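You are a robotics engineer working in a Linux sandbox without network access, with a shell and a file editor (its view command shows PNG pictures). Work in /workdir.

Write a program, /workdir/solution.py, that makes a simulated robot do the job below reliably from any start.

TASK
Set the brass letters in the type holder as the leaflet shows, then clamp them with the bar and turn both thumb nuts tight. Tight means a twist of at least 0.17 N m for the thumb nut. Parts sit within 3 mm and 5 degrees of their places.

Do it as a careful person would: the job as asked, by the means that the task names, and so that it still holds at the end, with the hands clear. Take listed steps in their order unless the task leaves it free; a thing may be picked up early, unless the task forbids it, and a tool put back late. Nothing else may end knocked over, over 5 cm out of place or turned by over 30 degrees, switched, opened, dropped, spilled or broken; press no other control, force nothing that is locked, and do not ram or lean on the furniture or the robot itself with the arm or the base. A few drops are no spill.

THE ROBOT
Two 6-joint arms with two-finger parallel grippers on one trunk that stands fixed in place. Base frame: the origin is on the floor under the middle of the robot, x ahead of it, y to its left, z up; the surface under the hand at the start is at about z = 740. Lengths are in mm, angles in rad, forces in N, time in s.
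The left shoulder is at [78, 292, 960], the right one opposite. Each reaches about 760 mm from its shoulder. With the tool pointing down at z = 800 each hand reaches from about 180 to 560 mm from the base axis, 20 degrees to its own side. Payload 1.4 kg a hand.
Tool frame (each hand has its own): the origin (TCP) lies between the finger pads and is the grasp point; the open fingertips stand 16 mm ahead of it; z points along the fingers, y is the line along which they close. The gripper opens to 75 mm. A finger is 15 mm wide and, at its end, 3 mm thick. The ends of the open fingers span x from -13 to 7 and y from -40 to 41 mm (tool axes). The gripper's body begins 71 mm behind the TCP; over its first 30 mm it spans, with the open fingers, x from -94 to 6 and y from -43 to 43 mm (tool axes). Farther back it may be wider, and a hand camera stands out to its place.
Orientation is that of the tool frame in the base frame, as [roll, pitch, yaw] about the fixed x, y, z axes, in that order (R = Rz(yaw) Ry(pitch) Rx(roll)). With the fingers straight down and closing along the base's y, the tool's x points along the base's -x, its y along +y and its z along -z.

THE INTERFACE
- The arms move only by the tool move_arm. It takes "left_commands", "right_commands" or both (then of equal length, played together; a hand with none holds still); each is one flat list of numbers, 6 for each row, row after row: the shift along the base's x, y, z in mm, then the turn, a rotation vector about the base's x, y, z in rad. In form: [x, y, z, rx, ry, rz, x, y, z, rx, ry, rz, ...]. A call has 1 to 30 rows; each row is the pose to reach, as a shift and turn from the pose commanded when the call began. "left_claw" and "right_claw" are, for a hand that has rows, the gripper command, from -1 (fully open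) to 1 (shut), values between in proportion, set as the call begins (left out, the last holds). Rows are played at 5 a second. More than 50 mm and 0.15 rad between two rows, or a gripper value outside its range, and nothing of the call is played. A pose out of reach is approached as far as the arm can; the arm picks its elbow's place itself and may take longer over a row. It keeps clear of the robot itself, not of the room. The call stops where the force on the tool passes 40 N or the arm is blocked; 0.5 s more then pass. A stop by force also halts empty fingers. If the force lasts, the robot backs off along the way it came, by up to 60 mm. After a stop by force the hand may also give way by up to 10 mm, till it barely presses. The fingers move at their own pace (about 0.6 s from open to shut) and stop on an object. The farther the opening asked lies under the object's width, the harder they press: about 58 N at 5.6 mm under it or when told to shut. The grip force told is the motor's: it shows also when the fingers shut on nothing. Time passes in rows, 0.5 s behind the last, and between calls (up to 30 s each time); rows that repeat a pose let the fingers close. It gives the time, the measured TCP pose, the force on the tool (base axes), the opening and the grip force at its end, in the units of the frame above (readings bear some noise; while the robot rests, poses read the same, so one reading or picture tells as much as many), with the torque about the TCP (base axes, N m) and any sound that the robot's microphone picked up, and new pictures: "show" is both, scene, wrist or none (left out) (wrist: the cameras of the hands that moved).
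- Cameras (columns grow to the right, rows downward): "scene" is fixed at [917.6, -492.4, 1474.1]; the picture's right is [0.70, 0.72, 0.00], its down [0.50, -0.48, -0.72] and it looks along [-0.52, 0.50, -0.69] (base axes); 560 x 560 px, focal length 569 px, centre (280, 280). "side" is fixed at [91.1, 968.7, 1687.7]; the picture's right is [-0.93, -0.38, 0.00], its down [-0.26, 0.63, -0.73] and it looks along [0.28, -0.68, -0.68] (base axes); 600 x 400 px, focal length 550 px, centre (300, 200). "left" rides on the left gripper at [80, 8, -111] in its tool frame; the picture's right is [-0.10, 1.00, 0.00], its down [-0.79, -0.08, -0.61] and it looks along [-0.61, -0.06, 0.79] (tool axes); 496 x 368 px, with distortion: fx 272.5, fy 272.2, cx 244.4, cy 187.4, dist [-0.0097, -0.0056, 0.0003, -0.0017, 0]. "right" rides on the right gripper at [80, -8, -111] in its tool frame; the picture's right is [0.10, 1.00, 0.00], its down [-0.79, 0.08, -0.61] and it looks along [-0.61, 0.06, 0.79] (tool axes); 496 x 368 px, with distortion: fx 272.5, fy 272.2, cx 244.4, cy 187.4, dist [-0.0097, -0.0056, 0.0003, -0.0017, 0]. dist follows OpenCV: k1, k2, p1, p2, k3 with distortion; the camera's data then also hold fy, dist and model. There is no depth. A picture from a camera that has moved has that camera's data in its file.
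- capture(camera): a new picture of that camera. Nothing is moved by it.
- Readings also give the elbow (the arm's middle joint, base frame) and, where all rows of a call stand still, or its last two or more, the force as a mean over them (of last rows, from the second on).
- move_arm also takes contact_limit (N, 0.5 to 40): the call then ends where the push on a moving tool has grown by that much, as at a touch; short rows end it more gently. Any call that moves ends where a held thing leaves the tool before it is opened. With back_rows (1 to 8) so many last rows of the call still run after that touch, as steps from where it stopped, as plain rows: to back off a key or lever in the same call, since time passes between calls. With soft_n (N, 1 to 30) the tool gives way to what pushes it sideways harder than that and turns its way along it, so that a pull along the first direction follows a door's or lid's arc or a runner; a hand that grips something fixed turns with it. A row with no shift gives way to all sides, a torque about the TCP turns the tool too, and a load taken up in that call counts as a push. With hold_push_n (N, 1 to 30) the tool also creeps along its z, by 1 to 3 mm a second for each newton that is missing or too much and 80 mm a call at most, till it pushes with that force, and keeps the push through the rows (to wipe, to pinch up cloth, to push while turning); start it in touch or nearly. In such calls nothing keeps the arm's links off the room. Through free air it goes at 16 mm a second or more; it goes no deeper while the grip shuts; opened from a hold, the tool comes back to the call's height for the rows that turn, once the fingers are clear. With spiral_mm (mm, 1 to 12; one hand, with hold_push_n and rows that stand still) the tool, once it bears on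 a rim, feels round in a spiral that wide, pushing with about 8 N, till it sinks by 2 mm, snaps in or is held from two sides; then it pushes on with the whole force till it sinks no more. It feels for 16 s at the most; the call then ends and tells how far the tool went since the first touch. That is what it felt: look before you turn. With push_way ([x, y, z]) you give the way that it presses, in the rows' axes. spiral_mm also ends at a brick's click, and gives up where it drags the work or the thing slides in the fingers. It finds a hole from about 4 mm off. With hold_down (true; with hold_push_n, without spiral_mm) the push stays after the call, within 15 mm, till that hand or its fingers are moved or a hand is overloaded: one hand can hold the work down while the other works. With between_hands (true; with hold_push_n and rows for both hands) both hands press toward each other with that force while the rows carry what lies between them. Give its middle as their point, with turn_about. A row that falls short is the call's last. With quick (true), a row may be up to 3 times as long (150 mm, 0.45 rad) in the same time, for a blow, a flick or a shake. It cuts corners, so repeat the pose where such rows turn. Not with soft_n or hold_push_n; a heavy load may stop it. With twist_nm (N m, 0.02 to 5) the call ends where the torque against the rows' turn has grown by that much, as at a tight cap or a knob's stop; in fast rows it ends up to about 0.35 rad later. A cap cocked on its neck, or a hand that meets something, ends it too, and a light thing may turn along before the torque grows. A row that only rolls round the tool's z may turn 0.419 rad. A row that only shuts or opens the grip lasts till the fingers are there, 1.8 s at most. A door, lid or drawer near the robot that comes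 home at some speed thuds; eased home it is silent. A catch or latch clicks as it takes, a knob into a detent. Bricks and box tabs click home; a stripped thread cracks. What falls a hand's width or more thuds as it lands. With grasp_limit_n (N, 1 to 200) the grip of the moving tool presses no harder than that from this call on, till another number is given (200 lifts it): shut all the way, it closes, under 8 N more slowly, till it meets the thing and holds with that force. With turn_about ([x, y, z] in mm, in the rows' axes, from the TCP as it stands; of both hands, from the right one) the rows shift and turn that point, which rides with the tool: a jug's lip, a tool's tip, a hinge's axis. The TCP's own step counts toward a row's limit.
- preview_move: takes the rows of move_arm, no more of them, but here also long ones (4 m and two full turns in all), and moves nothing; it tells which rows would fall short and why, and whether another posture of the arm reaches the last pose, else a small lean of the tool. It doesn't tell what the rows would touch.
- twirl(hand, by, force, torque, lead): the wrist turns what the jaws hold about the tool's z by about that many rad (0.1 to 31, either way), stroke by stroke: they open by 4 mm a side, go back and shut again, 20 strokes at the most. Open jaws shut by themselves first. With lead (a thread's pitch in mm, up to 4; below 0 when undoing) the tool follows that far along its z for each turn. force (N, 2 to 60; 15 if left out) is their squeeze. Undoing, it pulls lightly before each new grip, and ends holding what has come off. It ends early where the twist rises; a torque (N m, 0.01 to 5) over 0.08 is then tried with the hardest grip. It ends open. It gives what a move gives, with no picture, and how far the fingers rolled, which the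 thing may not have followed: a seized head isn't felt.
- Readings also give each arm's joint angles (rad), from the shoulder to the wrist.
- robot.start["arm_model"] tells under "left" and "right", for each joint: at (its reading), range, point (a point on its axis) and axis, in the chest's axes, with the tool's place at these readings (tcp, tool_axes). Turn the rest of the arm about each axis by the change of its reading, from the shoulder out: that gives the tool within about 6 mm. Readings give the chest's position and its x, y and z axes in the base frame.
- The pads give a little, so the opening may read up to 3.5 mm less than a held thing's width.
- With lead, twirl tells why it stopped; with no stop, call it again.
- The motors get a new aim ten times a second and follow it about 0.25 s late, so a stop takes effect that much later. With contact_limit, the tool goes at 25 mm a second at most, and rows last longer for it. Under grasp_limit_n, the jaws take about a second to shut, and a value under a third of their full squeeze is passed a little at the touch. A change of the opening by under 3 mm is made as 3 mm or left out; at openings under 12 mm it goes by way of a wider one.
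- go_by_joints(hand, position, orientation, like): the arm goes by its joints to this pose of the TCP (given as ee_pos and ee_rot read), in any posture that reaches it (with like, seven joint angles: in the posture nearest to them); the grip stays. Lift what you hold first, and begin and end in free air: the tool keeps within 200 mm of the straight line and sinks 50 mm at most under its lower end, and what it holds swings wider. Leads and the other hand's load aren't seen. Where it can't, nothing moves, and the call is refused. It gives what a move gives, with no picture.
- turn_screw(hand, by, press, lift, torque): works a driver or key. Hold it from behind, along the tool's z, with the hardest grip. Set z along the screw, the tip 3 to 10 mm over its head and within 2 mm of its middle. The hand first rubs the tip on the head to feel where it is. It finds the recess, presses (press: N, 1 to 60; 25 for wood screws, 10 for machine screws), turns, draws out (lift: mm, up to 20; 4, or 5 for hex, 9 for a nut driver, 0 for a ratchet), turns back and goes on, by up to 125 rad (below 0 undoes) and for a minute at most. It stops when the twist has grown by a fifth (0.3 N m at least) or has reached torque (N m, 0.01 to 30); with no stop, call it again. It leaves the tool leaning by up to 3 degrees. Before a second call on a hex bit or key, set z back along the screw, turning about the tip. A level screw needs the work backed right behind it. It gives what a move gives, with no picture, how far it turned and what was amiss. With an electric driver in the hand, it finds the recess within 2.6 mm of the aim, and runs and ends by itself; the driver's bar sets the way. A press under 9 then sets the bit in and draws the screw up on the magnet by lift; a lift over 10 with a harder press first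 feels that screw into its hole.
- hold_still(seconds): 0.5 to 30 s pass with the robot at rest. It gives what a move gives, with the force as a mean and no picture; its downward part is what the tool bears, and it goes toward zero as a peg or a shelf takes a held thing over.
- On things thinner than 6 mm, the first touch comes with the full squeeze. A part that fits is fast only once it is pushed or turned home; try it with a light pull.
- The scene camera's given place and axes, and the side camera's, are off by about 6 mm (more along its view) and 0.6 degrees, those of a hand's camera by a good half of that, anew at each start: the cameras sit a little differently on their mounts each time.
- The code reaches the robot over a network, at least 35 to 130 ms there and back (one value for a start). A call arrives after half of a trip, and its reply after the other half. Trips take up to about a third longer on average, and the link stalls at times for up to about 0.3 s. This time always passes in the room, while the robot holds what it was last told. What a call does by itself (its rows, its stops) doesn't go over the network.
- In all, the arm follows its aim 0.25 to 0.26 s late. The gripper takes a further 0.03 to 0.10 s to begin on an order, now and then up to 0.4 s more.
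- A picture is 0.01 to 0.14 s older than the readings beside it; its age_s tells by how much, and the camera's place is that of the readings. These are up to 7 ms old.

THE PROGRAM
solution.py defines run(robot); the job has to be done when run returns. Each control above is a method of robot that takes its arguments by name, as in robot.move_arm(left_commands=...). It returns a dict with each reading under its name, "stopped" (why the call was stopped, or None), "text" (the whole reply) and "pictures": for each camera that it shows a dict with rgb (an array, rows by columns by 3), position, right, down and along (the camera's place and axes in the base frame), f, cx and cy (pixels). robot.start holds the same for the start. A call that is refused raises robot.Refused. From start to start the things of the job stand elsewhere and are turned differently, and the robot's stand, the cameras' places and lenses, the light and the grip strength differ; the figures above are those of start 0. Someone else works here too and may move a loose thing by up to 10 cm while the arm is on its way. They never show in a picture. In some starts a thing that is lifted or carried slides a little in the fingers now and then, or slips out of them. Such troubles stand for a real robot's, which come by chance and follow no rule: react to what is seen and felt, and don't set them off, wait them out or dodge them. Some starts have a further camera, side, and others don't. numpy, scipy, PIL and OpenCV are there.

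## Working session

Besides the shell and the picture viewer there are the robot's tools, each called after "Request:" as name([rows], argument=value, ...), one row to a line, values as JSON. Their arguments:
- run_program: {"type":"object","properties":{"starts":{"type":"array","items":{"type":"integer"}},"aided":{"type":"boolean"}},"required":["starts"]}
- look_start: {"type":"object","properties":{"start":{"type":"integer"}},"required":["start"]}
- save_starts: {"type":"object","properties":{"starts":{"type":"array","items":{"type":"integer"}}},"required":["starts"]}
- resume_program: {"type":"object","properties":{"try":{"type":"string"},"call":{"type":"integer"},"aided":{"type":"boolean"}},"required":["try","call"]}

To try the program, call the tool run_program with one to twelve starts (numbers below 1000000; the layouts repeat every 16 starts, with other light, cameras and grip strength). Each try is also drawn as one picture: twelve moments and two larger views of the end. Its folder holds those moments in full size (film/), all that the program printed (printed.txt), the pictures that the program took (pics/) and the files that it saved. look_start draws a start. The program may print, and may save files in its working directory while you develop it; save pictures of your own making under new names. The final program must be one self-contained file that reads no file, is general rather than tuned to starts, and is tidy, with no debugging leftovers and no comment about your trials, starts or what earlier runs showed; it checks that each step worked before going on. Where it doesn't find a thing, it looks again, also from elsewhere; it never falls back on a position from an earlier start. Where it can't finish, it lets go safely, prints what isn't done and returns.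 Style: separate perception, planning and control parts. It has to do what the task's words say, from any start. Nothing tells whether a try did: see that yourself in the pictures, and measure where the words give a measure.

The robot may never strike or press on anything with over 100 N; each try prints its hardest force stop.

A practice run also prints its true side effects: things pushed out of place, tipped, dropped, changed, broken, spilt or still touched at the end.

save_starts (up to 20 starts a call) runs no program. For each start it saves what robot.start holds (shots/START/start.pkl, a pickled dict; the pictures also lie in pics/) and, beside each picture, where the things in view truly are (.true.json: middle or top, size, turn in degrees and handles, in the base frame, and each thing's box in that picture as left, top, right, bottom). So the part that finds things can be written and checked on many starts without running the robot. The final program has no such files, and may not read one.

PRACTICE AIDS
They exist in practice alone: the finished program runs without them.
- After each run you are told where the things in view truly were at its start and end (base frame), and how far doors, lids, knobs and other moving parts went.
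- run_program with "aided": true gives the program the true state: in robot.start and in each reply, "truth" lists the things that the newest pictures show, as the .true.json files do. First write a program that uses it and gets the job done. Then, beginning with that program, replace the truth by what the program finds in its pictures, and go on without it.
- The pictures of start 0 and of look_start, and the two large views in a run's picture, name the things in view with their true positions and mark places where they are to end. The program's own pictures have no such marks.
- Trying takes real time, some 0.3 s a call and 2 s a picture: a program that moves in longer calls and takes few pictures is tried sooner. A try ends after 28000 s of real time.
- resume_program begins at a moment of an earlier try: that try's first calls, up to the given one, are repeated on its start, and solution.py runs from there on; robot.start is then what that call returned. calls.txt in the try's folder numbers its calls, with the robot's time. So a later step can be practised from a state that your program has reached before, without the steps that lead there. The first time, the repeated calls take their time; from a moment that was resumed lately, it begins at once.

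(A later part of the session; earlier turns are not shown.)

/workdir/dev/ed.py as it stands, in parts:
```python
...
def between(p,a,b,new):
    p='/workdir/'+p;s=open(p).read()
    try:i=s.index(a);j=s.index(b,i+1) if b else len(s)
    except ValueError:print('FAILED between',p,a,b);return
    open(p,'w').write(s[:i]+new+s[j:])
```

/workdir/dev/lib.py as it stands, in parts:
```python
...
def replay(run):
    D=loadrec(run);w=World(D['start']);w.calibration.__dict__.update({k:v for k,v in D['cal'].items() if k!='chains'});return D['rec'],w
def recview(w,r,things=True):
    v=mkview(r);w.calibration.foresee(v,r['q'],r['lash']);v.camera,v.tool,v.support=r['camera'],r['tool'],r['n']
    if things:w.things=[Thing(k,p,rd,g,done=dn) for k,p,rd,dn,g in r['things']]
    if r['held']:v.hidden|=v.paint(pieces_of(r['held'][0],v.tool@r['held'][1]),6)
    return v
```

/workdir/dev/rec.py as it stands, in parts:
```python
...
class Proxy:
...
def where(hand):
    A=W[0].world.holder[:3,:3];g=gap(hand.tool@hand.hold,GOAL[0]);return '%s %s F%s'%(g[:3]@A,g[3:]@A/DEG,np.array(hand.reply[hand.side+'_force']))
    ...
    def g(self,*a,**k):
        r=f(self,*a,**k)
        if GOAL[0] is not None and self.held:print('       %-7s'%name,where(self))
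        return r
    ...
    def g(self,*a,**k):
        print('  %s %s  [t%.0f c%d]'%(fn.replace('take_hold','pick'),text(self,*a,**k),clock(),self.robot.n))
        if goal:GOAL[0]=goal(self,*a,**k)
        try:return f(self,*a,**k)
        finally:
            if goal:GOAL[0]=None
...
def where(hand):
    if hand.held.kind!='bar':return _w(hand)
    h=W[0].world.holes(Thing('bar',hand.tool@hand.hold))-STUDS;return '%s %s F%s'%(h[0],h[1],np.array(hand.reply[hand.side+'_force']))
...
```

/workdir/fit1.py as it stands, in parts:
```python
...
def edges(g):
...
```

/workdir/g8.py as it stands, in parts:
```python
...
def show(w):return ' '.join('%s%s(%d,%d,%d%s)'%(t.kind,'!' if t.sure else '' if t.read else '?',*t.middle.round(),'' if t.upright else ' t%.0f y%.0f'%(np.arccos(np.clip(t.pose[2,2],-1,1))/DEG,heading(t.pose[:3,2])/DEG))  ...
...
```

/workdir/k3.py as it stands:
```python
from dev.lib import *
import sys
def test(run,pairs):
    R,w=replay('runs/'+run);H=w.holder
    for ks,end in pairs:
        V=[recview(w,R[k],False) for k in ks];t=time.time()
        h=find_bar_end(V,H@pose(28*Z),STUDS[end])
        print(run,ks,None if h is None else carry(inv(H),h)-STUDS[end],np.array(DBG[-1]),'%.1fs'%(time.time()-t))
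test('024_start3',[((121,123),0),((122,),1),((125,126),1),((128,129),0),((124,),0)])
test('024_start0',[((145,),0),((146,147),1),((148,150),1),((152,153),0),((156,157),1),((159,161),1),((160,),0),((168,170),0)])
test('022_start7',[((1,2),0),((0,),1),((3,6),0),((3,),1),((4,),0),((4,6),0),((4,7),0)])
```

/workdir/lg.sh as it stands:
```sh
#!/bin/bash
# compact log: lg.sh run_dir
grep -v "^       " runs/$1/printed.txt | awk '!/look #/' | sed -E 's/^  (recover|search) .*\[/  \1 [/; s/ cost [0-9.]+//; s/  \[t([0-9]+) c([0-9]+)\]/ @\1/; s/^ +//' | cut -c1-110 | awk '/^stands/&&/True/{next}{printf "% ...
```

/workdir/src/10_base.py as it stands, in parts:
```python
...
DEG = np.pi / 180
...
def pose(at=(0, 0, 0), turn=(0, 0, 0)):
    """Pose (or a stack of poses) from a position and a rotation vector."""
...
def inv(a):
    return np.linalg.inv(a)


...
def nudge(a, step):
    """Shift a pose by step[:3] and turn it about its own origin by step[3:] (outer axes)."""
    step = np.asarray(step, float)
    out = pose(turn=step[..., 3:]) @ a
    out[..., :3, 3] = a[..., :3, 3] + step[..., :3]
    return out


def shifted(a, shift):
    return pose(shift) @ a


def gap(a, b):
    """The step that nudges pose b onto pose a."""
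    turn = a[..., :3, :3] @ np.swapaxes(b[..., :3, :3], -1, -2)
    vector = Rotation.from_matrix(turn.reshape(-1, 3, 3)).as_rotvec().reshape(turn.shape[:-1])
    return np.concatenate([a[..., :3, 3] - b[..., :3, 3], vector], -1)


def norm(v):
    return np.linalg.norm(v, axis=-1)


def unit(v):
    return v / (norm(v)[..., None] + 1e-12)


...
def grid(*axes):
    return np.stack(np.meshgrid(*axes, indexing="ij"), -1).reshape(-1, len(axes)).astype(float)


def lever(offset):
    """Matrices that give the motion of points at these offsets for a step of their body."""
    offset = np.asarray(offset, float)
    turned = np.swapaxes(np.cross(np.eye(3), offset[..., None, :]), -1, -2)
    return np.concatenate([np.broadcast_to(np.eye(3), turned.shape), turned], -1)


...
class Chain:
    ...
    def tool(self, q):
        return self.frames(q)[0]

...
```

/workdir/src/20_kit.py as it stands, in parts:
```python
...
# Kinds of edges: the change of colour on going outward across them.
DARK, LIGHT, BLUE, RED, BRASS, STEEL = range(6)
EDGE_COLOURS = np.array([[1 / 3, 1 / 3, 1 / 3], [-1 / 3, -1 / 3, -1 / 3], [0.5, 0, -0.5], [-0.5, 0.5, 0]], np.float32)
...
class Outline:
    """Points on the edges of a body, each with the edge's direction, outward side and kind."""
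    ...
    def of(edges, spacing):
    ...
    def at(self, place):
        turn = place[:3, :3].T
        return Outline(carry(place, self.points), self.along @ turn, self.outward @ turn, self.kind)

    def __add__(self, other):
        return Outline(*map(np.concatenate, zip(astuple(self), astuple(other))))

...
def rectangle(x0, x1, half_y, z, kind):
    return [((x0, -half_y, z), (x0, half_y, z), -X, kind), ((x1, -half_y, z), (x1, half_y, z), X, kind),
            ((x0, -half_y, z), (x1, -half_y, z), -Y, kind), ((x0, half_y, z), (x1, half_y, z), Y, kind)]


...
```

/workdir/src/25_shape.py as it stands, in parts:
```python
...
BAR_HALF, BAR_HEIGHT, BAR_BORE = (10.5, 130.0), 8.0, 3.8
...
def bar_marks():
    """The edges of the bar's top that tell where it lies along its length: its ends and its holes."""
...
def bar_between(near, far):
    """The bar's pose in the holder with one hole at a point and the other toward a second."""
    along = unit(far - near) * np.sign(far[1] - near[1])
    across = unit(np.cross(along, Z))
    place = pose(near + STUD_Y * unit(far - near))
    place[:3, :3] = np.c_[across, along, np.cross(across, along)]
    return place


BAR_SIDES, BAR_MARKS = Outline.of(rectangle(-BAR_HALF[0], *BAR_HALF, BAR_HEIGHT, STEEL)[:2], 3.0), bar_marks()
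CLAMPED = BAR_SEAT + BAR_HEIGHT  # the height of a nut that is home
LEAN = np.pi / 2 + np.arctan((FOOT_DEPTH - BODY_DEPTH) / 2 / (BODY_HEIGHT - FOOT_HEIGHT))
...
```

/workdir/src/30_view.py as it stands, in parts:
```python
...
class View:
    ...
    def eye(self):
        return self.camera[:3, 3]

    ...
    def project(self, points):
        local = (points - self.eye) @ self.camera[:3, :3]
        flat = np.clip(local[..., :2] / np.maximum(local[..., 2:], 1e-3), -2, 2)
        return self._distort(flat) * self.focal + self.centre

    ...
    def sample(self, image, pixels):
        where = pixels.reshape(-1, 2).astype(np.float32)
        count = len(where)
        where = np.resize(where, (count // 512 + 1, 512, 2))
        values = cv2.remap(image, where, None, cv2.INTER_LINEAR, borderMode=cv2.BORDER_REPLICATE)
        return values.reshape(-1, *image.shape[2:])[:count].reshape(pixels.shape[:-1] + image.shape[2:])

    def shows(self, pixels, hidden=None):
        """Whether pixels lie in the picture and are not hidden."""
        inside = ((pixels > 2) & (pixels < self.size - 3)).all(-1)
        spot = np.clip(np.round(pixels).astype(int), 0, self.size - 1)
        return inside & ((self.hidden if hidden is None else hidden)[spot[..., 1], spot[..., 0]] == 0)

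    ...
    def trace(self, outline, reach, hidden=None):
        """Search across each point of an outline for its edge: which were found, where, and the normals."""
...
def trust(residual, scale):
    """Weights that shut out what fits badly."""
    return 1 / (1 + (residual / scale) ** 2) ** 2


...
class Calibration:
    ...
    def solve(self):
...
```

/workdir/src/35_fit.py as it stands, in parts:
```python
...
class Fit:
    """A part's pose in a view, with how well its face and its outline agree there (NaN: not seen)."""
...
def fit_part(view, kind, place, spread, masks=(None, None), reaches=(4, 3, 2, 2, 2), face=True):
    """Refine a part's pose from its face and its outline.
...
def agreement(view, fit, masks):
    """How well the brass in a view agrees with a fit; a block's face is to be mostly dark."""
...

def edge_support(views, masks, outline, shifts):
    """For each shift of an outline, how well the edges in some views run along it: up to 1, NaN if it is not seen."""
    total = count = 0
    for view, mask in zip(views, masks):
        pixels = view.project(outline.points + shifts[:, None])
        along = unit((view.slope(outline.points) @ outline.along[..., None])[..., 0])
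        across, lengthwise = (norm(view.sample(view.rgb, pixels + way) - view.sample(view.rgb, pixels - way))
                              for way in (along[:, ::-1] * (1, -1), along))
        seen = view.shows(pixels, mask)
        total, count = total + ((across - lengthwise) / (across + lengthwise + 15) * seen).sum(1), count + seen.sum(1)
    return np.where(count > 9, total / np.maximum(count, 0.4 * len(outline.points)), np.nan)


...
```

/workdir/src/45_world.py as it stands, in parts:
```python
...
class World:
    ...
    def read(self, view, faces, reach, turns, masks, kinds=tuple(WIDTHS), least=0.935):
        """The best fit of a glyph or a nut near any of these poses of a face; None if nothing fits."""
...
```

```bash
cd /workdir && n=$(grep -n "seat R" runs/024_start7/printed.txt | tail -1 | cut -d: -f1); sed -n "$((n-3)),$((n+32))p" runs/024_start7/printed.txt | cut -c1-130; grep -A14 "start_nut" runs/024_start7/printed.txt | cut -c1-130 | grep -v "look #" | head -30
```

```text
     stands E True 0.97 [-0.7 -0.6] 0.5
  pick R!(292,-58,755) left w18 cost 1.2 last  [t2416 c1287]
     look #234 l t2430 n0 jump [ 0. -0.  0.]
  seat R  [t2437 c1298]
     look #235 l t2442 n135 jump [ 0.1  0.  -0.1] held [-0.1 -0.1  0.5 -0.1  0.1  0.2] f0.95 o0.41
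       go      [ 1.   9.6 15.4] [-2.9 -9.8 -0.1] F[0.1 1.1 0.1]
     look #236 l t2446 n104 jump [-0.3 -0.3  0.1] held [-0.2 -0.   0.5 -0.1  0.1 -0. ] f0.97 o0.65
       go      [ 2.6 -4.8 14.6] [ -3.9 -10.3  -0.4] F[-2.1  3.6 -0.7]
       press   [ 3.5 -3.8 12.5] [ -3.8 -10.   -0.2] F[ 0.4  2.1 -1.8]
       go      [ 4.5 -4.2  8.7] [ -3.9 -10.5  -0.3] F[-1.2  2.5 -0.4]
       go      [ 3.2 -3.9  8.2] [-2.2 -3.1 -0.2] F[-1.8  3.2  2.3]
       press   [ 3.2 -3.9  8.3] [-2.2 -3.  -0.1] F[0.6 1.3 2.3]
       press   [ 0.8 -4.1  8.5] [-2.1 -2.5 -0.1] F[-0.1  2.7  2.9]
       go      [ 1.7 -1.3 15.4] [-1.8 -2.7  0.1] F[ 1.  -0.1 -1.8]
       go      [ 1.9 11.6 15.2] [-2.8 -9.8 -0. ] F[ 0.8 -0.4 -1. ]
     look #237 l t2471 n104 jump [0.2 0.2 0.2] held [-0.1  0.   0.2 -0.   0.2 -0.1] f0.97 o0.67
       go      [ 3.4 -4.8 15.1] [ -3.9 -10.6  -0.3] F[-0.6  2.7 -1.8]
       press   [ 3.6 -4.2 14. ] [ -3.6 -10.4  -0.3] F[-0.3  2.  -1.1]
       go      [ 4.2 -4.   8.9] [ -3.7 -10.7  -0.2] F[-0.9  3.  -1.4]
       go      [ 2.1 -3.9  8.4] [-2.1 -3.1 -0.1] F[-1.9  3.   1.3]
       press   [ 2.  -4.   8.6] [-2.2 -2.7 -0. ] F[0.6 1.8 2.9]
       press   [ 0.8 -4.   8.5] [-2.  -2.7 -0. ] F[0.6 1.4 2.3]
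       go      [ 2.3 -2.2 15.6] [-1.8 -2.8  0.1] F[-0.5  1.2 -0.2]
       go      [ 4.1 10.6 15.7] [-2.8 -9.8  0.2] F[0.1 0.  0.2]
     look #238 l t2493 n103 jump [ 0.4  0.3 -0.3] held [ 0.   0.   0.  -0.1  0.1 -0. ] f0.97 o0.89
       go      [ 5.1 -4.5 13.9] [ -4.1 -10.4  -0. ] F[-0.5  3.6 -1. ]
       press   [ 4.8 -4.  13.7] [ -3.9 -10.4  -0.4] F[-1.6  2.1 -1.7]
       go      [ 5.4 -3.7  8.6] [ -3.8 -10.3  -0.3] F[ 0.4  1.4 -1. ]
       go      [ 3.2 -3.7  8.2] [-2.2 -3.1 -0. ] F[-0.5  1.6  2.4]
       press   [ 2.9 -3.8  8.3] [-2.2 -3.2 -0. ] F[0.3 1.7 2. ]
       press   [-1.4 -3.8 -2. ] [-2.4 -2.2 -0.1] F[ 0.6  2.5 -2. ]
       go      [-0.6 -4.1 -1. ] [-0.7  0.  -0.1] F[-1.6  2.3 -2.2]
       press   [-2.  -4.1 -2.6] [-0.7  0.4  0.1] F[2.  1.3 0.3]
     look #239 l t2520 n193 jump [-0.3  0.2 -0. ]
     stands R True 0.95 [-0.7 -0.1] 0.2
  proofread F!(441,217,763) bar(408,-372,763) nut!(446,-260,753) nut(536,-282,753) P!(310,281,763) lump?(405,164,753)  [t2520 c133
  start_nut right 180  [t2604 c1386]
       go      [ 2.7  1.1 10.7] [ 0.2 -0.4  0.2] F[ 0.2  0.6 -1.1]
       go      [-1.1 -0.3  3. ] [0.2 0.2 0.3] F[-1.  -0.2  1.6]
       press   [-0.9  0.3  3.1] [0.1 0.2 0.1] F[ 0.8 -0.7  1.6]
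       press   [-4.8 -3.2  2.8] [-0.7  0.8 -0.3] F[0.4 0.5 1.9]
       go      [-2.8 -1.5 11.3] [-0.3  0.3 -0.2] F[-0.6 -0.6  0.1]
       go      [2.6 1.5 7.9] [ 0.3 -0.   0.3] F[-0.9 -0.5 -0.8]
       go      [ 0.9 -0.1  0.9] [ 0.2 -0.   0.1] F[-0.7  0.7 -0.5]
       press   [ 0.7  0.2 -0.2] [0.1 0.1 0.2] F[-1.  -0.3  1.7]
       press   [-1.1 -1.6 -0.3] [-0.3  0.   0.1] F[2.5 1.9 0.9]
       press   [ 0.5  0.2 -0.4] [-0.  -0.2  0. ] F[ 0.5 -0.4  0.7]
     turn   h33.0 M0.04 lag -0.6 F[0.9 0.3 0.7] g22  t2648
--
  start_nut right 110  [t2909 c1508]
       go      [-1.3  0.8  9.5] [-0.1 -0.   0.1] F[-1.7 -2.2 -0.4]
       go      [-0.  -2.2 -2. ] [-0.7  0.3 -0.1] F[3.  1.6 0.7]
       press   [-0.7 -1.3 -2.5] [-0.4  0.3 -0.2] F[-1.  -1.5 -0.9]
       press   [-2.2 -1.6 -2.9] [-0.8  0.3 -0.3] F[ 2.7 -0.1  1.3]
       press   [-0.7 -2.  -2.6] [-0.9  0.1 -0.3] F[1.8 1.3 1.9]
     turn   h33.0 M0.02 lag -0.5 F[-1.8 -1.1 -0.2] g21  t2936
     nut_height 32.0
     turn   h32.0 M0.00 lag -0.6 F[ 0.2 -0.1  1.7] g18  t2966
     turn   h31.5 M0.07 lag -0.7 F[0.  0.4 0.6] g19  t2982
     turn   h31.0 M0.05 lag -0.7 F[-0.3  0.6  0.8] g19  t2998
     turn   h30.5 M0.03 lag -0.6 F[-0.7  1.5  0.7] g19  t3014
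```

```bash
cd /workdir && cat > s1.py <<'E'
import sys,re
for run in sys.argv[1:]:
    L=open('runs/'+run+'/printed.txt').read().split('\n');out=[];cur=None
    for l in L:
        if l.startswith('  seat'):cur=[l.split()[1],0,0];out.append(cur)
        elif l.startswith('  ') and not l.startswith('    ') or l.startswith('Try'):cur=None
        elif cur and 'look' in l and 'held' in l:cur[1]+=1
        elif cur and 'press' in l:cur[2]+=1
    print(run,' '.join('%s%d/%d'%(a,b-1,c) for a,b,c in out))
E
python s1.py 024_start0 024_start2 024_start3 024_start7 | cut -c1-200; for r in 0 2 3; do for k in 7 14; do n=$(grep -n "^  seat" runs/024_start$r/printed.txt | sed -n ${k}p | cut -d: -f1); sed -n "${n},$((n+12))p" runs/024_start$r/printed.txt | grep -v look | grep "^    \|seat" | cut -c1-80; done; done
```

```text
024_start0 O1/1 R1/1 R1/1 A1/1 V1/1 E1/1 L1/2 A1/1 T1/1 E1/1 L1/1 I1/1 E1/1 R1/4
024_start2 O1/1 R1/1 R1/1 A1/1 V1/1 E1/1 L1/2 A1/1 T1/1 E1/1 L1/1 I1/1 E1/1 R2/5
024_start3 O1/1 R1/1 R1/1 A1/1 V1/1 E1/1 L1/2 A1/1 T1/1 E1/1 L1/1 I1/1 E1/1 R3/9 R1/4
024_start7 O1/1 R1/1 R1/1 A1/1 V1/1 E1/1 L1/2 A1/1 T1/1 E1/1 L1/1 I1/1 E1/1 R3/9 R3/9 R3/9 R3/9 R3/9 R3/9 R3/9 R3/9 R3/9 R3/9 R3/9 R3/10
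  seat L  [t590 c319]
       go      [-0.7  8.7 17.4] [-2.9 -9.8 -0.3] F[-2.1  1.2 -0.5]
       go      [ 0.5 -4.3 17.7] [ -3.7 -10.1  -0.4] F[-2.   3.6 -1.2]
       press   [ 1.4 -4.  11.6] [-3.5 -9.7 -0.2] F[ 1.9  1.4 -1.9]
       go      [ 3.  -3.6  8.2] [ -3.4 -10.   -0.4] F[-0.9  2.  -1.7]
       go      [ 0.3 -3.6  1.3] [-1.9 -2.5 -0.2] F[ 0.3  1.2 -1.1]
       go      [ 0.7 -4.   1.6] [-0.7 -0.1 -0.2] F[-0.9  2.7 -1.3]
       press   [ 1.7 -3.5 -1.9] [-0.8 -0.2 -0.3] F[ 0.3  1.2 -0.9]
     stands L True 0.96 [1.1 0.3] -0.8
  seat R  [t1283 c672]
       go      [ 0.9  9.9 16.5] [-3.  -9.8  0.2] F[-0.4 -0.3 -0.8]
       go      [ 4.1 -2.9 10. ] [-3.3 -9.8 -0.2] F[ 2.3  4.6 -2.2]
       press   [ 3.3 -2.  10.6] [-3.4 -9.9 -0.2] F[-0.5  1.3 -2.1]
       go      [ 3.1 -2.2  7.5] [ -3.4 -10.   -0.3] F[-1.2  0.7  0.3]
       go      [ 2.2 -1.8  8. ] [-1.6 -2.8 -0.2] F[-2.6 -0.3  0.2]
       press   [ 2.1 -1.9  8.3] [-1.7 -2.3 -0.3] F[3.6 3.1 2.2]
       press   [-1. -2. -2.] [-2.  -1.7  0. ] F[ 1.8  1.1 -1. ]
       go      [ 0.7 -1.8 -0.5] [-0.4  0.  -0.1] F[ 0.3  1.9 -2. ]
       press   [-1.6 -2.3 -2.6] [-0.2  0.2 -0. ] F[1.5 2.1 0.4]
  seat L  [t639 c347]
       go      [ 2.5  9.5 16.7] [-2.6 -9.9 -0.1] F[-0.1 -0.8 -1.3]
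       go      [ 7.  -1.7 19.9] [ -3.4 -10.7  -0.7] F[-0.2  3.4 -1.1]
       press   [ 6.3 -1.1 17.6] [ -3.1 -10.7  -0.4] F[ 2.6  0.5 -1. ]
       go      [ 5.6 -1.  11.9] [ -3.1 -10.7  -0.1] F[-1.2  3.6 -1.1]
       go      [ 0.6 -0.7  3.2] [-0.9 -2.4 -0.2] F[ 1.1  2.  -0.3]
       go      [ 1.7 -1.4  5.8] [-0.1 -0.1 -0.2] F[ 3.3  3.1 -0.1]
       press   [ 1.9 -0.8  0.8] [ 0.1 -0.4 -0.2] F[-1.7  2.8  0.5]
     stands L True 0.98 [-0.2 -0.9] -0.1
  seat R  [t1285 c702]
       go      [-0.2  9.2 15.8] [-3.  -9.6 -0.3] F[-0.2 -1.  -1.7]
       go      [ 3.2 -3.7 16.6] [ -3.8 -10.2  -0.4] F[-0.6  4.1 -0.8]
       press   [ 3.7 -2.8 15.5] [ -3.5 -10.4  -0.5] F[ 1.5  0.6 -1.2]
       go      [ 3.7 -2.8  9.6] [ -3.5 -10.5  -0.4] F[ 0.7  2.9 -0.5]
       go      [ 2.7 -2.9  9.3] [-2.1 -3.4 -0.3] F[-0.2  2.6  2. ]
       press   [ 2.8 -2.9  9.4] [-2.2 -3.1 -0.2] F[0.1 2.3 0.9]
       press   [ 0.4 -3.   9.4] [-2.1 -2.8 -0.2] F[2.9 1.6 2.2]
       go      [ 2.  -1.6 17.7] [-2.1 -3.2 -0. ] F[ 1.2 -0.9 -1.4]
       go      [-0.6 10.3 13.9] [-2.8 -9.7 -0.1] F[ 0.9 -0.6 -1. ]
  seat L  [t493 c283]
       go      [ 0.8 12.5 15.7] [-2.7 -9.8  0.2] F[-0.1 -0.3 -1. ]
       go      [ 6.  -3.3 16.3] [ -3.8 -11.   -0. ] F[-0.3  3.7 -1.5]
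       press   [ 6.  -2.7 15.6] [ -3.4 -10.7  -0. ] F[ 1.   2.5 -0.4]
       go      [ 5.9 -2.3  9.1] [ -3.3 -10.8   0. ] F[0.  1.8 0.4]
       go      [ 0.8 -2.5  1.7] [-1.9 -2.8 -0.2] F[-0.1  2.4  0. ]
       go      [ 0.8 -2.4  2.1] [-0.4 -0.4 -0.2] F[-1.1  2.9 -1.2]
       press   [ 1.9 -2.7 -1.5] [-0.3 -0.7 -0.3] F[-2.1  2.3 -1.5]
     stands L True 0.96 [1.1 0.6] -0.7
  seat R  [t908 c511]
       go      [ 1.5 11.  14.5] [-2.9 -9.7  0.1] F[ 0.   0.7 -1. ]
       go      [ 4.8 -4.3 17.3] [ -3.8 -10.3  -0.3] F[-0.6  3.3 -0.2]
       press   [ 4.4 -3.7 15.8] [ -3.6 -10.4  -0.3] F[ 0.5  2.  -1.4]
       go      [ 4.2 -3.4  8.4] [ -3.5 -10.4  -0.3] F[-0.9  1.3  0.5]
       go      [ 3.1 -4.1  8.6] [-1.9 -3.1 -0.2] F[-0.2  2.1  3. ]
       press   [ 3.  -4.2  8.6] [-2.  -3.2 -0.2] F[0.3 1.7 2.5]
       press   [ 2.3 -4.2  8.6] [-1.9 -3.1 -0.2] F[0.4 2.5 2.8]
       go      [ 3.5 -2.7 15.1] [-1.7 -3.3 -0.1] F[-0.5 -0.8 -0.8]
       go      [ 0.9 10.5 14.9] [-2.8 -9.8 -0. ] F[ 0.6 -0.4 -0.3]
```

```bash
cd /workdir && awk '/pick bar|seek_bar/{f=1} f' runs/024_start2/printed.txt | grep -v "^     turn\|^       \|look #" | cut -c1-150 | head -50; ./lg.sh 024_start2 | head -12 | cut -c1-400
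```

```text
  pick bar(511,-370,764) right w21 cost 2.1 last  [t1355 c738]
Trying again: the bar is not as it was.
  recover F!(534,222,763) P!(404,287,763) bar(501,-369,761) nut!(550,-268,753) nut!(650,-249,751 t39) lump?(481,170,753) lump?(510,170,753)  [t1368 c7
  pick bar(500,-369,761) right w21 cost 2.1 last  [t1369 c746]
  lay_bar   [t1378 c754]
     fit_laid_bar True [-0.6 -0.9 19.  -0.3 -0.9 19. ]
  make_room nut!(650,-249,751 t39)  [t1417 c773]
  inspect nut!(650,-249,751 t39)  [t1417 c773]
  make_room nut!(650,-249,751 t39)  [t1439 c778]
  inspect nut!(650,-249,751 t39)  [t1439 c778]
  pick nut!(551,-267,753) right w24 cost 1.4 last  [t1451 c781]
  start_nut right 180  [t1467 c790]
     nut_height 32.2
     nut_height 28.2
     nut_height 28.5
     pull_tight 0.32 read 0.00 0.00 0.01 0.03 0.08 0.12 0.09 0.32 tilt 10 angle 180
     nut_height 25.8
  make_room nut!(650,-249,752 t42)  [t1744 c899]
  inspect nut!(650,-249,752 t42)  [t1744 c899]
  make_room nut!(650,-249,752 t42)  [t1755 c902]
  inspect nut!(650,-249,752 t42)  [t1755 c902]
  make_room nut!(650,-248,752 t43)  [t1766 c905]
  inspect nut!(650,-248,752 t43)  [t1766 c905]
  make_room nut!(650,-248,752 t43)  [t1777 c908]
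  inspect nut!(650,-248,752 t43)  [t1777 c908]
  make_room nut!(650,-248,752 t41)  [t1793 c912]
  inspect nut!(650,-248,752 t41)  [t1793 c912]
  make_room nut!(650,-248,752 t41)  [t1806 c915]
  inspect nut!(650,-248,752 t41)  [t1806 c915]
  make_room nut!(650,-248,752 t42)  [t1818 c918]
  inspect nut!(650,-248,752 t42)  [t1818 c918]
  make_room nut!(650,-248,752 t42)  [t1830 c921]
  inspect nut!(650,-248,752 t42)  [t1830 c921]
  make_room nut!(650,-248,752 t42)  [t1842 c924]
  inspect nut!(650,-248,752 t42)  [t1842 c924]
  make_room nut!(650,-248,752 t42)  [t1854 c927]
  inspect nut!(650,-248,752 t42)  [t1854 c927]
  make_room nut!(650,-248,752 t43)  [t1866 c930]
  inspect nut!(650,-248,752 t43)  [t1866 c930]
  make_room nut!(650,-248,752 t43)  [t1878 c933]
  inspect nut!(650,-248,752 t43)  [t1878 c933]
  make_room nut!(650,-248,752 t44)  [t1890 c936]
  inspect nut!(650,-248,752 t44)  [t1890 c936]
  make_room nut!(650,-248,752 t44)  [t1902 c939]
  inspect nut!(650,-248,752 t44)  [t1902 c939]
  make_room nut!(650,-248,752 t43)  [t1914 c942]
  inspect nut!(650,-248,752 t43)  [t1914 c942]
  make_room nut!(650,-248,752 t43)  [t1926 c945]
  inspect nut!(650,-248,752 t43)  [t1926 c945]
  make_room nut!(650,-248,752 t43)  [t1938 c948]
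inspect lump?(583,425,753) @102; inspect lump?(471,154,753) @120; inspect T?(587,425,750 t96) @134; inspect I?(474,143,746 t90) @150; inspect V?(588,426,751 t90) @161; inspect I?(474,143,746 t90) @167; inspect lump?(642,-247,761) @210; inspect nut?(651,-251,751 t38) @221; inspect nut?(649,-250,751 t38) @225; survey done t231 [ 531.7   -2.8   -0.   501.6  287.2   -0.   500.3 -293.3   -0. ]
L!(472,251,763) F!(534,222,763) E(609,221,763) L(574,275,763) E(645,299,763) A(589,426,751 t90) R!(404,223,763
pick I?(475,143,746 t90) left w31  @231; put [367.8  87.4 746.5] tilt 90 @258
pick O!(383,337,763) left w21  @270; put [355. -40. 740.] tilt 0 @285
pick O!(356,-42,755) right w18 last @298; seat O @320
pick R!(533,-218,763) right w18 last @343; seat R @364
pick R!(404,223,763) left w18 last @392; seat R @412
pick A(589,426,751 t90) left w18 last @441; seat A @461
pick V(532,-452,755) right w18  @494; put [355. -40. 740.] tilt 0 @516
pick V!(354,-40,755) left w18 last @533; seat V @557
pick E(609,221,763) left w18 last @588; seat E @605
pick L!(473,251,763) left w18 last @628; seat L @639
```

```bash
cd /workdir && awk '/pick nut/{f=1} f' runs/024_start0/printed.txt | grep -v "^     turn\|^       " | cut -c1-140 | head -75
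```

```text
  pick nut!(483,-301,753) right w24 cost 1.3 last  [t1711 c889]
     look #169 r t1714 n60 jump [ 0.4 -0.5 -0.3]
  start_nut right 180  [t1730 c900]
     look #170 r t1739 n81 jump [-0.1  0.3  0.4] held [-8.6  1.3  1.1 -0.   3.8 -0. ] f0.93 o0.12
     look #171 r t1748 n55 jump [-0.2 -0.8 -0.2] held [ 9.5 -0.9  1.6  0.   8.8 -0.1] f0.71 o0.42
     look #172 r t1769 n0 jump [ 0.3  0.5 -0.2] held UNSEEN
Trying again: the nut does not show between the fingers.
  recover P!(345,297,763) F!(475,229,763) nut(302,-231,751 t34)  [t1769 c917]
     look #173 r t1772 n116 jump [ 0.1 -0.1  0.5] held UNSEEN
  put [355.   0. 740.] tilt 0  [t1772 c920]
     look #174 r t1779 n79 jump [ 0.2 -0.6 -0.1] held UNSEEN
     look #175 r t1787 n89 jump [-0.2 -0.3 -0.2]
  pick nut!(355,-1,745) right w24 cost 1.3 last  [t1787 c929]
     look #176 r t1792 n91 jump [-0.1 -0.5  0.2]
Trying again: the nut is not as it was.
  recover P!(345,297,763) F!(475,229,763) nut(302,-231,751 t34) nut?(353,1,749 t22)  [t1792 c932]
     look #177 r t1795 n90 jump [ 0.1 -0.2  0. ]
  pick nut(302,-231,751 t34) right w24 cost 1.6 last  [t1795 c934]
     look #178 r t1803 n36 jump [-0.   0.7 -0.3]
Trying again: the nut is not as it was.
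  recover P!(345,297,763) F!(475,229,763) nut!(302,-230,750 t31) nut?(353,1,749 t22)  [t1803 c937]
     look #179 r t1804 n40 jump [ 0.2 -0.1 -0.4]
  pick nut!(302,-230,750 t30) right w24 cost 1.6 last  [t1804 c939]
     look #180 r t1810 n0 jump [-0.  0.  0.]
Trying again: the nut is not as it was.
  recover P!(345,297,763) F!(475,229,763) nut(357,2,745) nut!(303,-231,749 t23)  [t1810 c942]
     look #181 r t1813 n0 jump [ 0. -0. -0.]
  pick nut(357,2,745) right w24 cost 1.3 last  [t1813 c944]
     look #182 r t1818 n63 jump [-1.   0.4 -0.1]
Trying again: the nut is not as it was.
  recover P!(345,297,763) F!(475,229,763) nut!(303,-231,750 t25) nut(356,-1,745)  [t1818 c947]
     look #183 r t1821 n61 jump [ 0.2 -0.1  0.1]
  pick nut(355,-1,745) right w24 cost 1.3 last  [t1821 c949]
     look #184 r t1823 n56 jump [-0.6  0.4  0.1]
  start_nut right 180  [t1835 c959]
     look #185 r t1838 n68 jump [ 0.1 -0.2  0.6] held UNSEEN
     look #186 r t1847 n71 jump [ 0.1  0.2 -0. ] held [-0.2  0.1  0.2  0.1  0.3 -0. ] f0.83 o0.83
     look #187 r t1877 n95 jump [-0.5  0.7  0.2]
     nut_height None
     look #188 r t1883 n131 jump [ 0.4 -0.8  1.3]
     nut_height None
  pick nut!(547,-107,745) right w24 cost 1.7 last  [t1883 c982]
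     look #189 r t1888 n41 jump [0.5 0.7 1.1]
  start_nut right 180  [t1895 c990]
     look #190 r t1900 n0 jump [ 0. -0.  0.] held [ 0.7 -0.  -0.  -0.2  0.9  0. ] f0.99 o0.53
     look #191 r t1908 n51 jump [-0.2 -0.1 -0. ] held [ 0.  -0.1 -0.2 -0.   0.9 -0. ] f0.99 o0.61
     look #192 r t1939 n94 jump [ 0.2 -0.9  0.8]
     nut_height None
     look #193 r t1945 n141 jump [ 0.6 -1.   1. ]
     nut_height None
  pick nut!(303,-231,750 t25) right w24 cost 1.5 last  [t1945 c1013]
     look #194 r t1956 n77 jump [-0.7  0.2 -0.7]
  put [ 377.5 -260.   754. ] tilt 30  [t1964 c1022]
     look #195 r t1968 n93 jump [-0.1 -0.1 -0.4] held UNSEEN
     look #196 r t1976 n93 jump [-0.1  0.6  0.1]
  pick nut!(377,-260,753) right w24 cost 1.3 last  [t1976 c1031]
     look #197 r t1981 n60 jump [-0.5  0.2  0.2]
  start_nut right 180  [t1993 c1041]
     look #198 r t1997 n68 jump [ 0.1 -0.2  0.7] held UNSEEN
     look #199 r t2006 n66 jump [ 0.1  0.7 -0.1] held [ 0.5 -0.2  0.8 -0.1  0.3  0.1] f0.90 o0.41
     look #200 r t2024 n71 jump [-0.2 -0.3  0. ] held UNSEEN
Trying again: the nut does not show between the fingers.
  recover P!(345,297,763) F!(475,229,763) nut!(494,-112,754 t37)  [t2024 c1057]
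     look #201 r t2027 n74 jump [ 0.1 -0.5 -0. ] held [ 0.7 -5.6  3.3 -0.  14.2  0. ] f0.92 o0.11
  put [295.   0. 740.] tilt 0  [t2027 c1060]
     look #202 r t2032 n59 jump [-0.5 -0.  -0.3] held [-0.2 -0.4  0.7 -0.   4.  -0. ] f0.88 o0.09
     look #203 r t2040 n66 jump [ 0.8 -0.6  0.2]
  pick nut!(287,-4,745) right w24 cost 1.8 last  [t2040 c1069]
     look #204 r t2044 n0 jump [-0.  0.  0.]
Trying again: the nut is not as it was.
  recover P!(345,297,763) F!(475,229,763) nut!(497,-112,768 t54) nut!(287,-4,745)  [t2044 c1072]
     look #205 r t2046 n0 jump [ 0. -0.  0.]
  pick nut!(288,-4,745) right w24 cost 1.8 last  [t2046 c1074]
     look #206 r t2048 n0 jump [0. 0. 0.]
  start_nut right 80  [t2058 c1083]
```

```bash
cd /workdir && cat vw.py | head -30; python vw.py 024_start0 169,170,171,172,176,185,186,198,201 3 1
```

```text
exec(open('dev/lib.py').read())
# vw.py run n[,n..] [cols] [scale] : pictures with known things drawn
run=sys.argv[1];ns=list(map(int,sys.argv[2].split(',')));cols=int(sys.argv[3]) if len(sys.argv)>3 else 3;S=float(sys.argv[4]) if len(sys.argv)>4 else 1
R,w=replay('runs/'+run);ims=[]
for n in ns:
    r=R[n];v=recview(w,r);raw=cv2.imdecode(r['png'],1)[:,:,::-1];im=np.ascontiguousarray(cv2.resize(raw,None,fx=2,fy=2,interpolation=cv2.INTER_CUBIC))
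    for t in w.things:
        if t.kind!='bar':dots(im,v.project(carry(t.pose,SHAPES[t.kind].points[::2])),2,(0,255,0) if t.read else (0,0,255))
    if r['held']:dots(im,v.project(carry(v.tool@r['held'][1],SHAPES[r['held'][0]].points[::2])),2,(255,255,0))
    im=im[130:690,200:800] if S>=1 else im
    im=cv2.resize(np.ascontiguousarray(im),None,fx=S*.78,fy=S*.78,interpolation=cv2.INTER_AREA);cv2.putText(im,'#%d %s n%d'%(n,r['side'][0],r['n']),(2,14),0,.5,(0,255,0));ims.append(im)
while len(ims)%cols:ims.append(0*ims[0])
cv2.imwrite('/tmp/a.png',np.vstack([np.hstack(ims[i:i+cols]) for i in range(0,len(ims),cols)]))
```

View /tmp/a.png

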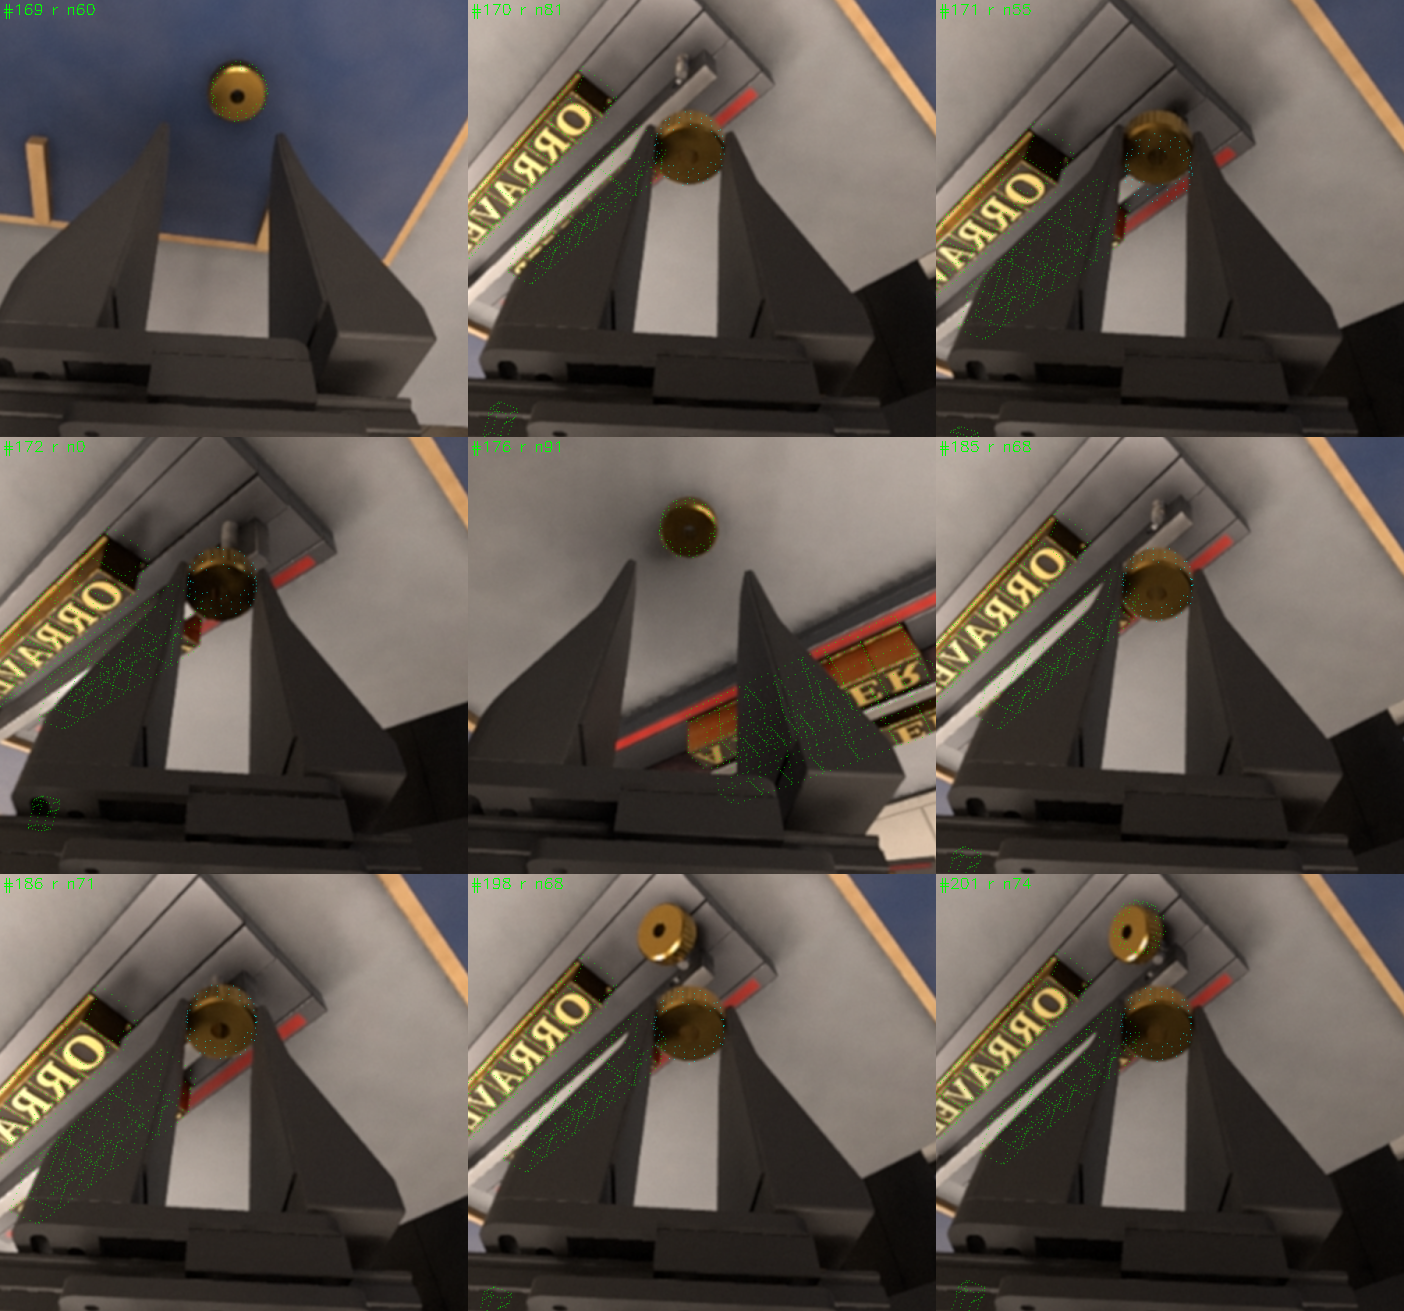

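```bash
cd /workdir && cat > n1.py <<'E'
from dev.lib import *
for run in ('024_start0','024_start3','024_start7','024_start2'):
    R,w=replay('runs/'+run);last=None;cnt=0
    for k,r in enumerate(R):
        if not(r['held'] and r['held'][0]=='nut'):last=None;continue
        if last is None:last=r['held'][1];cnt=0
        cnt+=1
        if cnt>3:continue
        v=recview(w,dict(r,held=None));axes=np.kron(np.eye(2),v.tool[:3,:3]);m=(v.hidden,v.hidden)
        snug=axes*[0.8,0.3,0.8,0.006,0.015,0.006];s=''
        for face in (True,False):
            f=fit_part(v,'nut',v.tool@last,snug,m,(5,3,2,2),face);g=gap(inv(v.tool)@f.pose,last)
            s+=' | %s %.1f f%.2f o%.2f a%.2f'%(np.round(g[:3],1),g[4]/DEG,f.face,f.outline,agreement(v,f,m))
        print(run[-1],k,s)
E
python n1.py 2>&1 | head -50
```

```text
0 170  | [-0.   0.7  0.3] 0.6 f0.56 o0.56 a0.71 | [ 0.4  0.  -0. ] -0.0 fnan o0.74 a0.83
0 171  | [0.1 0.1 0.3] 0.6 f0.69 o0.61 a0.75 | [ 0.5 -0.   0.1] -0.0 fnan o0.63 a0.77
0 172  | [-0.1 -0.1  0.4] 0.6 f-0.42 o0.55 a0.59 | [0.5 0.  0.1] -0.0 fnan o0.70 a0.68
0 185  | [-0.3  0.6  0.2] 0.5 f0.60 o0.68 a0.78 | [0.1 0.  0.1] -0.0 fnan o0.93 a0.92
0 186  | [-0.2  0.1  0.2] 0.3 f0.83 o0.83 a0.87 | [ 0.2 -0.1  0. ] -0.0 fnan o0.89 a0.91
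0 190  | [ 0.7 -0.  -0. ] 0.8 f0.99 o0.53 a0.65 | [0.4 0.  0. ] -0.2 fnan o0.55 a0.68
0 191  | [ 0.4 -0.1  0.2] 1.4 f0.99 o0.59 a0.70 | [0.4 0.  0.1] -0.2 fnan o0.67 a0.77
0 195  | [-0.7 -0.  -0.2] 0.3 f0.79 o0.18 a0.28 | [0.2 0.  0.1] -0.0 fnan o0.39 a0.46
0 198  | [1.1 0.3 0.7] -0.1 f-0.81 o0.65 a0.77 | [0.4 0.  0.3] 0.0 fnan o0.48 a0.65
0 199  | [ 0.5 -0.2  0.8] 0.3 f0.90 o0.41 a0.49 | [0.3 0.  0.2] 0.0 fnan o0.41 a0.48
0 200  | [ 0.5 -0.   0.6] 0.2 f0.86 o0.39 a0.47 | [ 0.2 -0.   0.2] 0.0 fnan o0.37 a0.44
0 207  | [0.2 0.  0.1] -0.0 fnan o0.54 a0.67 | [0.2 0.  0.1] -0.0 fnan o0.54 a0.67
0 208  | [-0.2  0.  -0.2] -0.1 fnan o0.28 a0.46 | [-0.2  0.  -0.2] -0.1 fnan o0.28 a0.46
0 209  | [0.1 0.  0. ] 0.0 fnan o0.36 a0.50 | [0.1 0.  0. ] 0.0 fnan o0.36 a0.50
3 145  | [0.8 0.3 0.3] 0.3 f0.92 o0.67 a0.77 | [ 0.6 -0.   0.3] -0.0 fnan o0.68 a0.79
3 146  | [ 0.5 -0.4  0.6] 0.3 f0.93 o0.67 a0.79 | [ 0.5 -0.   0.2] -0.0 fnan o0.74 a0.83
3 147  | [ 0.6 -0.3  0.2] 0.2 f0.94 o0.76 a0.85 | [ 0.6 -0.1  0.2] -0.0 fnan o0.81 a0.87
7 249  | [0.3 0.2 0. ] 0.2 f0.90 o0.55 a0.71 | [0.5 0.  0.1] -0.0 fnan o0.66 a0.76
7 250  | [ 0.2 -0.4  0. ] 0.2 f0.94 o0.60 a0.75 | [0.4 0.  0. ] -0.0 fnan o0.63 a0.77
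7 251  | [ 0.3 -0.4 -0.1] 0.1 f0.93 o0.73 a0.82 | [0.5 0.  0.1] -0.0 fnan o0.74 a0.83
7 257  | [ 0.7 -0.1 -0.1] -0.1 f0.99 o0.72 a0.77 | [0.5 0.  0.1] -0.3 fnan o0.74 a0.77
7 258  | [ 0.7 -0.1 -0.2] 0.5 f1.00 o0.67 a0.77 | [ 0.4 -0.   0. ] -0.3 fnan o0.69 a0.77
2 159  | [ 0.   0.1 -0.9] 0.5 f0.99 o0.20 a0.32 | [0.2 0.  0.1] -0.0 fnan o0.33 a0.36
2 160  | [ 0.1  0.1 -1.1] 0.2 f0.99 o0.26 a0.43 | [ 0.2 -0.   0.1] -0.0 fnan o0.44 a0.51
2 161  | [ 0.1  0.1 -1.1] 0.2 f0.99 o0.35 a0.51 | [0.2 0.  0.1] -0.0 fnan o0.48 a0.55
```

```bash
cd /workdir && cat > /tmp/e.py <<'E'
from dev.ed import *
# ---- bar edges: the foot of the side that faces the camera counts too
sub('src/25_shape.py','''BAR_SIDES, BAR_MARKS = Outline.of(rectangle(-BAR_HALF[0], *BAR_HALF, BAR_HEIGHT, STEEL)[:2], 3.0), bar_marks()
''','''BAR_SIDES = Outline.of([edge for z, kind in ((BAR_HEIGHT, STEEL), (0, STEEL_FOOT))
                        for edge in rectangle(-BAR_HALF[0], *BAR_HALF, z, kind)[:2]], 3.0)
BAR_MARKS = bar_marks()
''')
sub('src/25_shape.py','along = unit(far - near) * np.sign(far[1] - near[1])','along = unit(far - near) * np.copysign(1, far[1] - near[1])')
sub('src/20_kit.py','DARK, LIGHT, BLUE, RED, BRASS, STEEL = range(6)','DARK, LIGHT, BLUE, RED, BRASS, STEEL, STEEL_FOOT = range(7)')
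sub('src/20_kit.py','''    def __add__(self, other):''','''    def seen_from(self, eye):
        """Without the lower edges of sides that are turned away from a camera, or nearly so."""
        return self[(self.kind != STEEL_FOOT) | ((unit(eye - self.points) * self.outward).sum(1) > 0.2)]

    def __add__(self, other):''')
between('src/35_fit.py','def edge_support','',r'''def edge_support(views, masks, edges, shifts):
    """For each shift of some edges, how well those in the views run along them: up to 1, NaN if they are not seen."""
    total = count = 0
    for view, mask in zip(views, masks):
        outline = edges.seen_from(view.eye)
        pixels = view.project(outline.points + shifts[:, None])
        along = unit((view.slope(outline.points) @ outline.along[..., None])[..., 0])
        across, lengthwise = (norm(view.sample(view.rgb, pixels + way) - view.sample(view.rgb, pixels - way))
                              for way in (along[:, ::-1] * (1, -1), along))
        seen = view.shows(pixels, mask)
        total, count = total + ((across - lengthwise) / (across + lengthwise + 15) * seen).sum(1), count + seen.sum(1)
    return np.where(count > 9, total / np.maximum(count, 0.4 * (edges.kind != STEEL_FOOT).sum()), np.nan)


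def fit_edges(views, masks, edges, place, spread, reaches):
    """Refine the pose of a body's edges in several views at once. Gives it and the share of them that was found.

    The spread of the pose is given in the body's own axes.
    """
    z, start, spread = np.zeros(6), place, np.kron(np.eye(2), place[:3, :3]) * spread
    for reach in reaches:
        parts, expected = [], 0
        for view, mask in zip(views, masks):
            outline = edges.at(place).seen_from(view.eye)
            expected += view.shows(view.project(outline.points), mask).sum()
            good, found, normal = view.trace(outline, reach, mask)
            misfit, slope = view.misfit(outline.points[good], found[good], normal[good])
            parts.append((misfit, np.einsum("ni,nij->nj", slope, lever(outline.points[good] - place[:3, 3]))))
        misfit, rows = map(np.concatenate, zip(*parts))
        rows, weight = rows @ spread, trust(misfit, max(1.0, reach / 1.5))
        z = z - np.linalg.solve(rows.T @ (rows * weight[:, None]) + np.eye(6), rows.T @ (weight * misfit) + z)
        place = nudge(start, spread @ z)
    return place, trust(misfit, 2.0).sum() / expected if expected > 20 else np.nan


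def fit_bar(views, masks, place, spread, reach, slide):
    """Slide the bar across and along itself to where its sides, and its ends and holes show. These count as its face."""
    def slid(edges, way, span):
        shifts = np.outer(np.arange(-span, span + 0.1, 0.5), way)
        support = edge_support(views, masks, edges.at(place), shifts)
        best = np.argmax(np.nan_to_num(support) - 0.002 * norm(shifts))
        return shifted(place, shifts[best] * (support[best] > 0.3)), support[best]

    place = slid(BAR_SIDES, place[:3, 0], reach)[0]
    place, share = fit_edges(views, masks, BAR_SIDES, place, spread, (3, 3, 2, 2))
    place, support = slid(BAR_MARKS, place[:3, 1], slide)
    return Fit("bar", place, support, share)


def find_bar_end(views, place, hole):
    """Search views from two sides for one end of the bar, near where a pose has it. Gives its hole, or None."""
    masks, middle = [view.hidden for view in views], pose(-hole)
    sides, marks = (edges[norm(edges.points - hole) < 30].at(middle) for edges in (BAR_SIDES, BAR_MARKS))
    place = place @ pose(hole)
    across = grid(np.arange(-18, 18.1, 0.75), [0], np.arange(-21, 21.1, 1.5)) @ place[:3, :3].T
    support = np.nan_to_num(edge_support(views, masks, sides.at(place), across))
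    best = np.argsort(-support)[:40]
    along = np.outer(np.arange(-30, 30.1, 0.75), place[:3, 1])
    shifts = (across[best, None] + along).reshape(-1, 3)
    total = np.repeat(support[best], len(along)) + np.nan_to_num(edge_support(views, masks, marks.at(place), shifts))
    place = shifted(place, shifts[np.argmax(total)])
    place, share = fit_edges(views, masks, sides + marks, place, [1.5, 1.5, 2, 0.01, 0.01, 0.02], (2, 2, 2))
    DBG.append((total.max(), support.max(), share))
    return place[:3, 3] if total.max() > 1.0 and share > 0.75 else None
DBG=[]
''')
E
PYTHONPATH=. python /tmp/e.py && python k3.py
```

```text
024_start3 (121, 123) [-0.01 10.94 32.95] [1.32 0.65 0.95] 0.1s
024_start3 (122,) [ 0.12  9.96 36.38] [1.6  0.78 0.98] 0.0s
024_start3 (125, 126) [ 0.29  8.7  35.12] [1.37 0.7  0.96] 0.1s
024_start3 (128, 129) [-0.07  9.21 34.15] [1.43 0.66 0.97] 0.1s
024_start3 (124,) [-1.81  8.29 33.81] [1.46 0.68 0.98] 0.0s
024_start0 (145,) [-1.31 10.83 33.57] [1.31 0.62 0.98] 0.0s
024_start0 (146, 147) [-1.69 10.03 35.01] [1.23 0.61 0.95] 0.1s
024_start0 (148, 150) [-1.52  7.79 35.01] [1.28 0.63 0.95] 0.1s
024_start0 (152, 153) [ 0.11  8.02 33.4 ] [1.39 0.65 0.96] 0.1s
024_start0 (156, 157) None [0.86 0.69 0.54] 0.1s
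024_start0 (159, 161) None [0.86 0.66 0.63] 0.1s
024_start0 (160,) [17.28 -0.56 24.59] [1.07 0.77 0.76] 0.0s
024_start0 (168, 170) None [0.85 0.58 0.71] 0.1s
022_start7 (1, 2) [-0.74  2.38 34.3 ] [1.27 0.61 0.96] 0.1s
022_start7 (0,) [-1.63  0.92 39.11] [1.28 0.62 0.93] 0.0s
022_start7 (3, 6) [-0.42  0.25 16.08] [1.19 0.62 0.92] 0.1s
022_start7 (3,) None [ 0.  0. nan] 0.0s
022_start7 (4,) None [ 0.  0. nan] 0.0s
022_start7 (4, 6) [ 0.66 -0.62 20.07] [1.29 0.78 0.91] 0.1s
022_start7 (4, 7) [ 0.74 -0.6  19.19] [1.48 0.7  0.99] 0.1s
```

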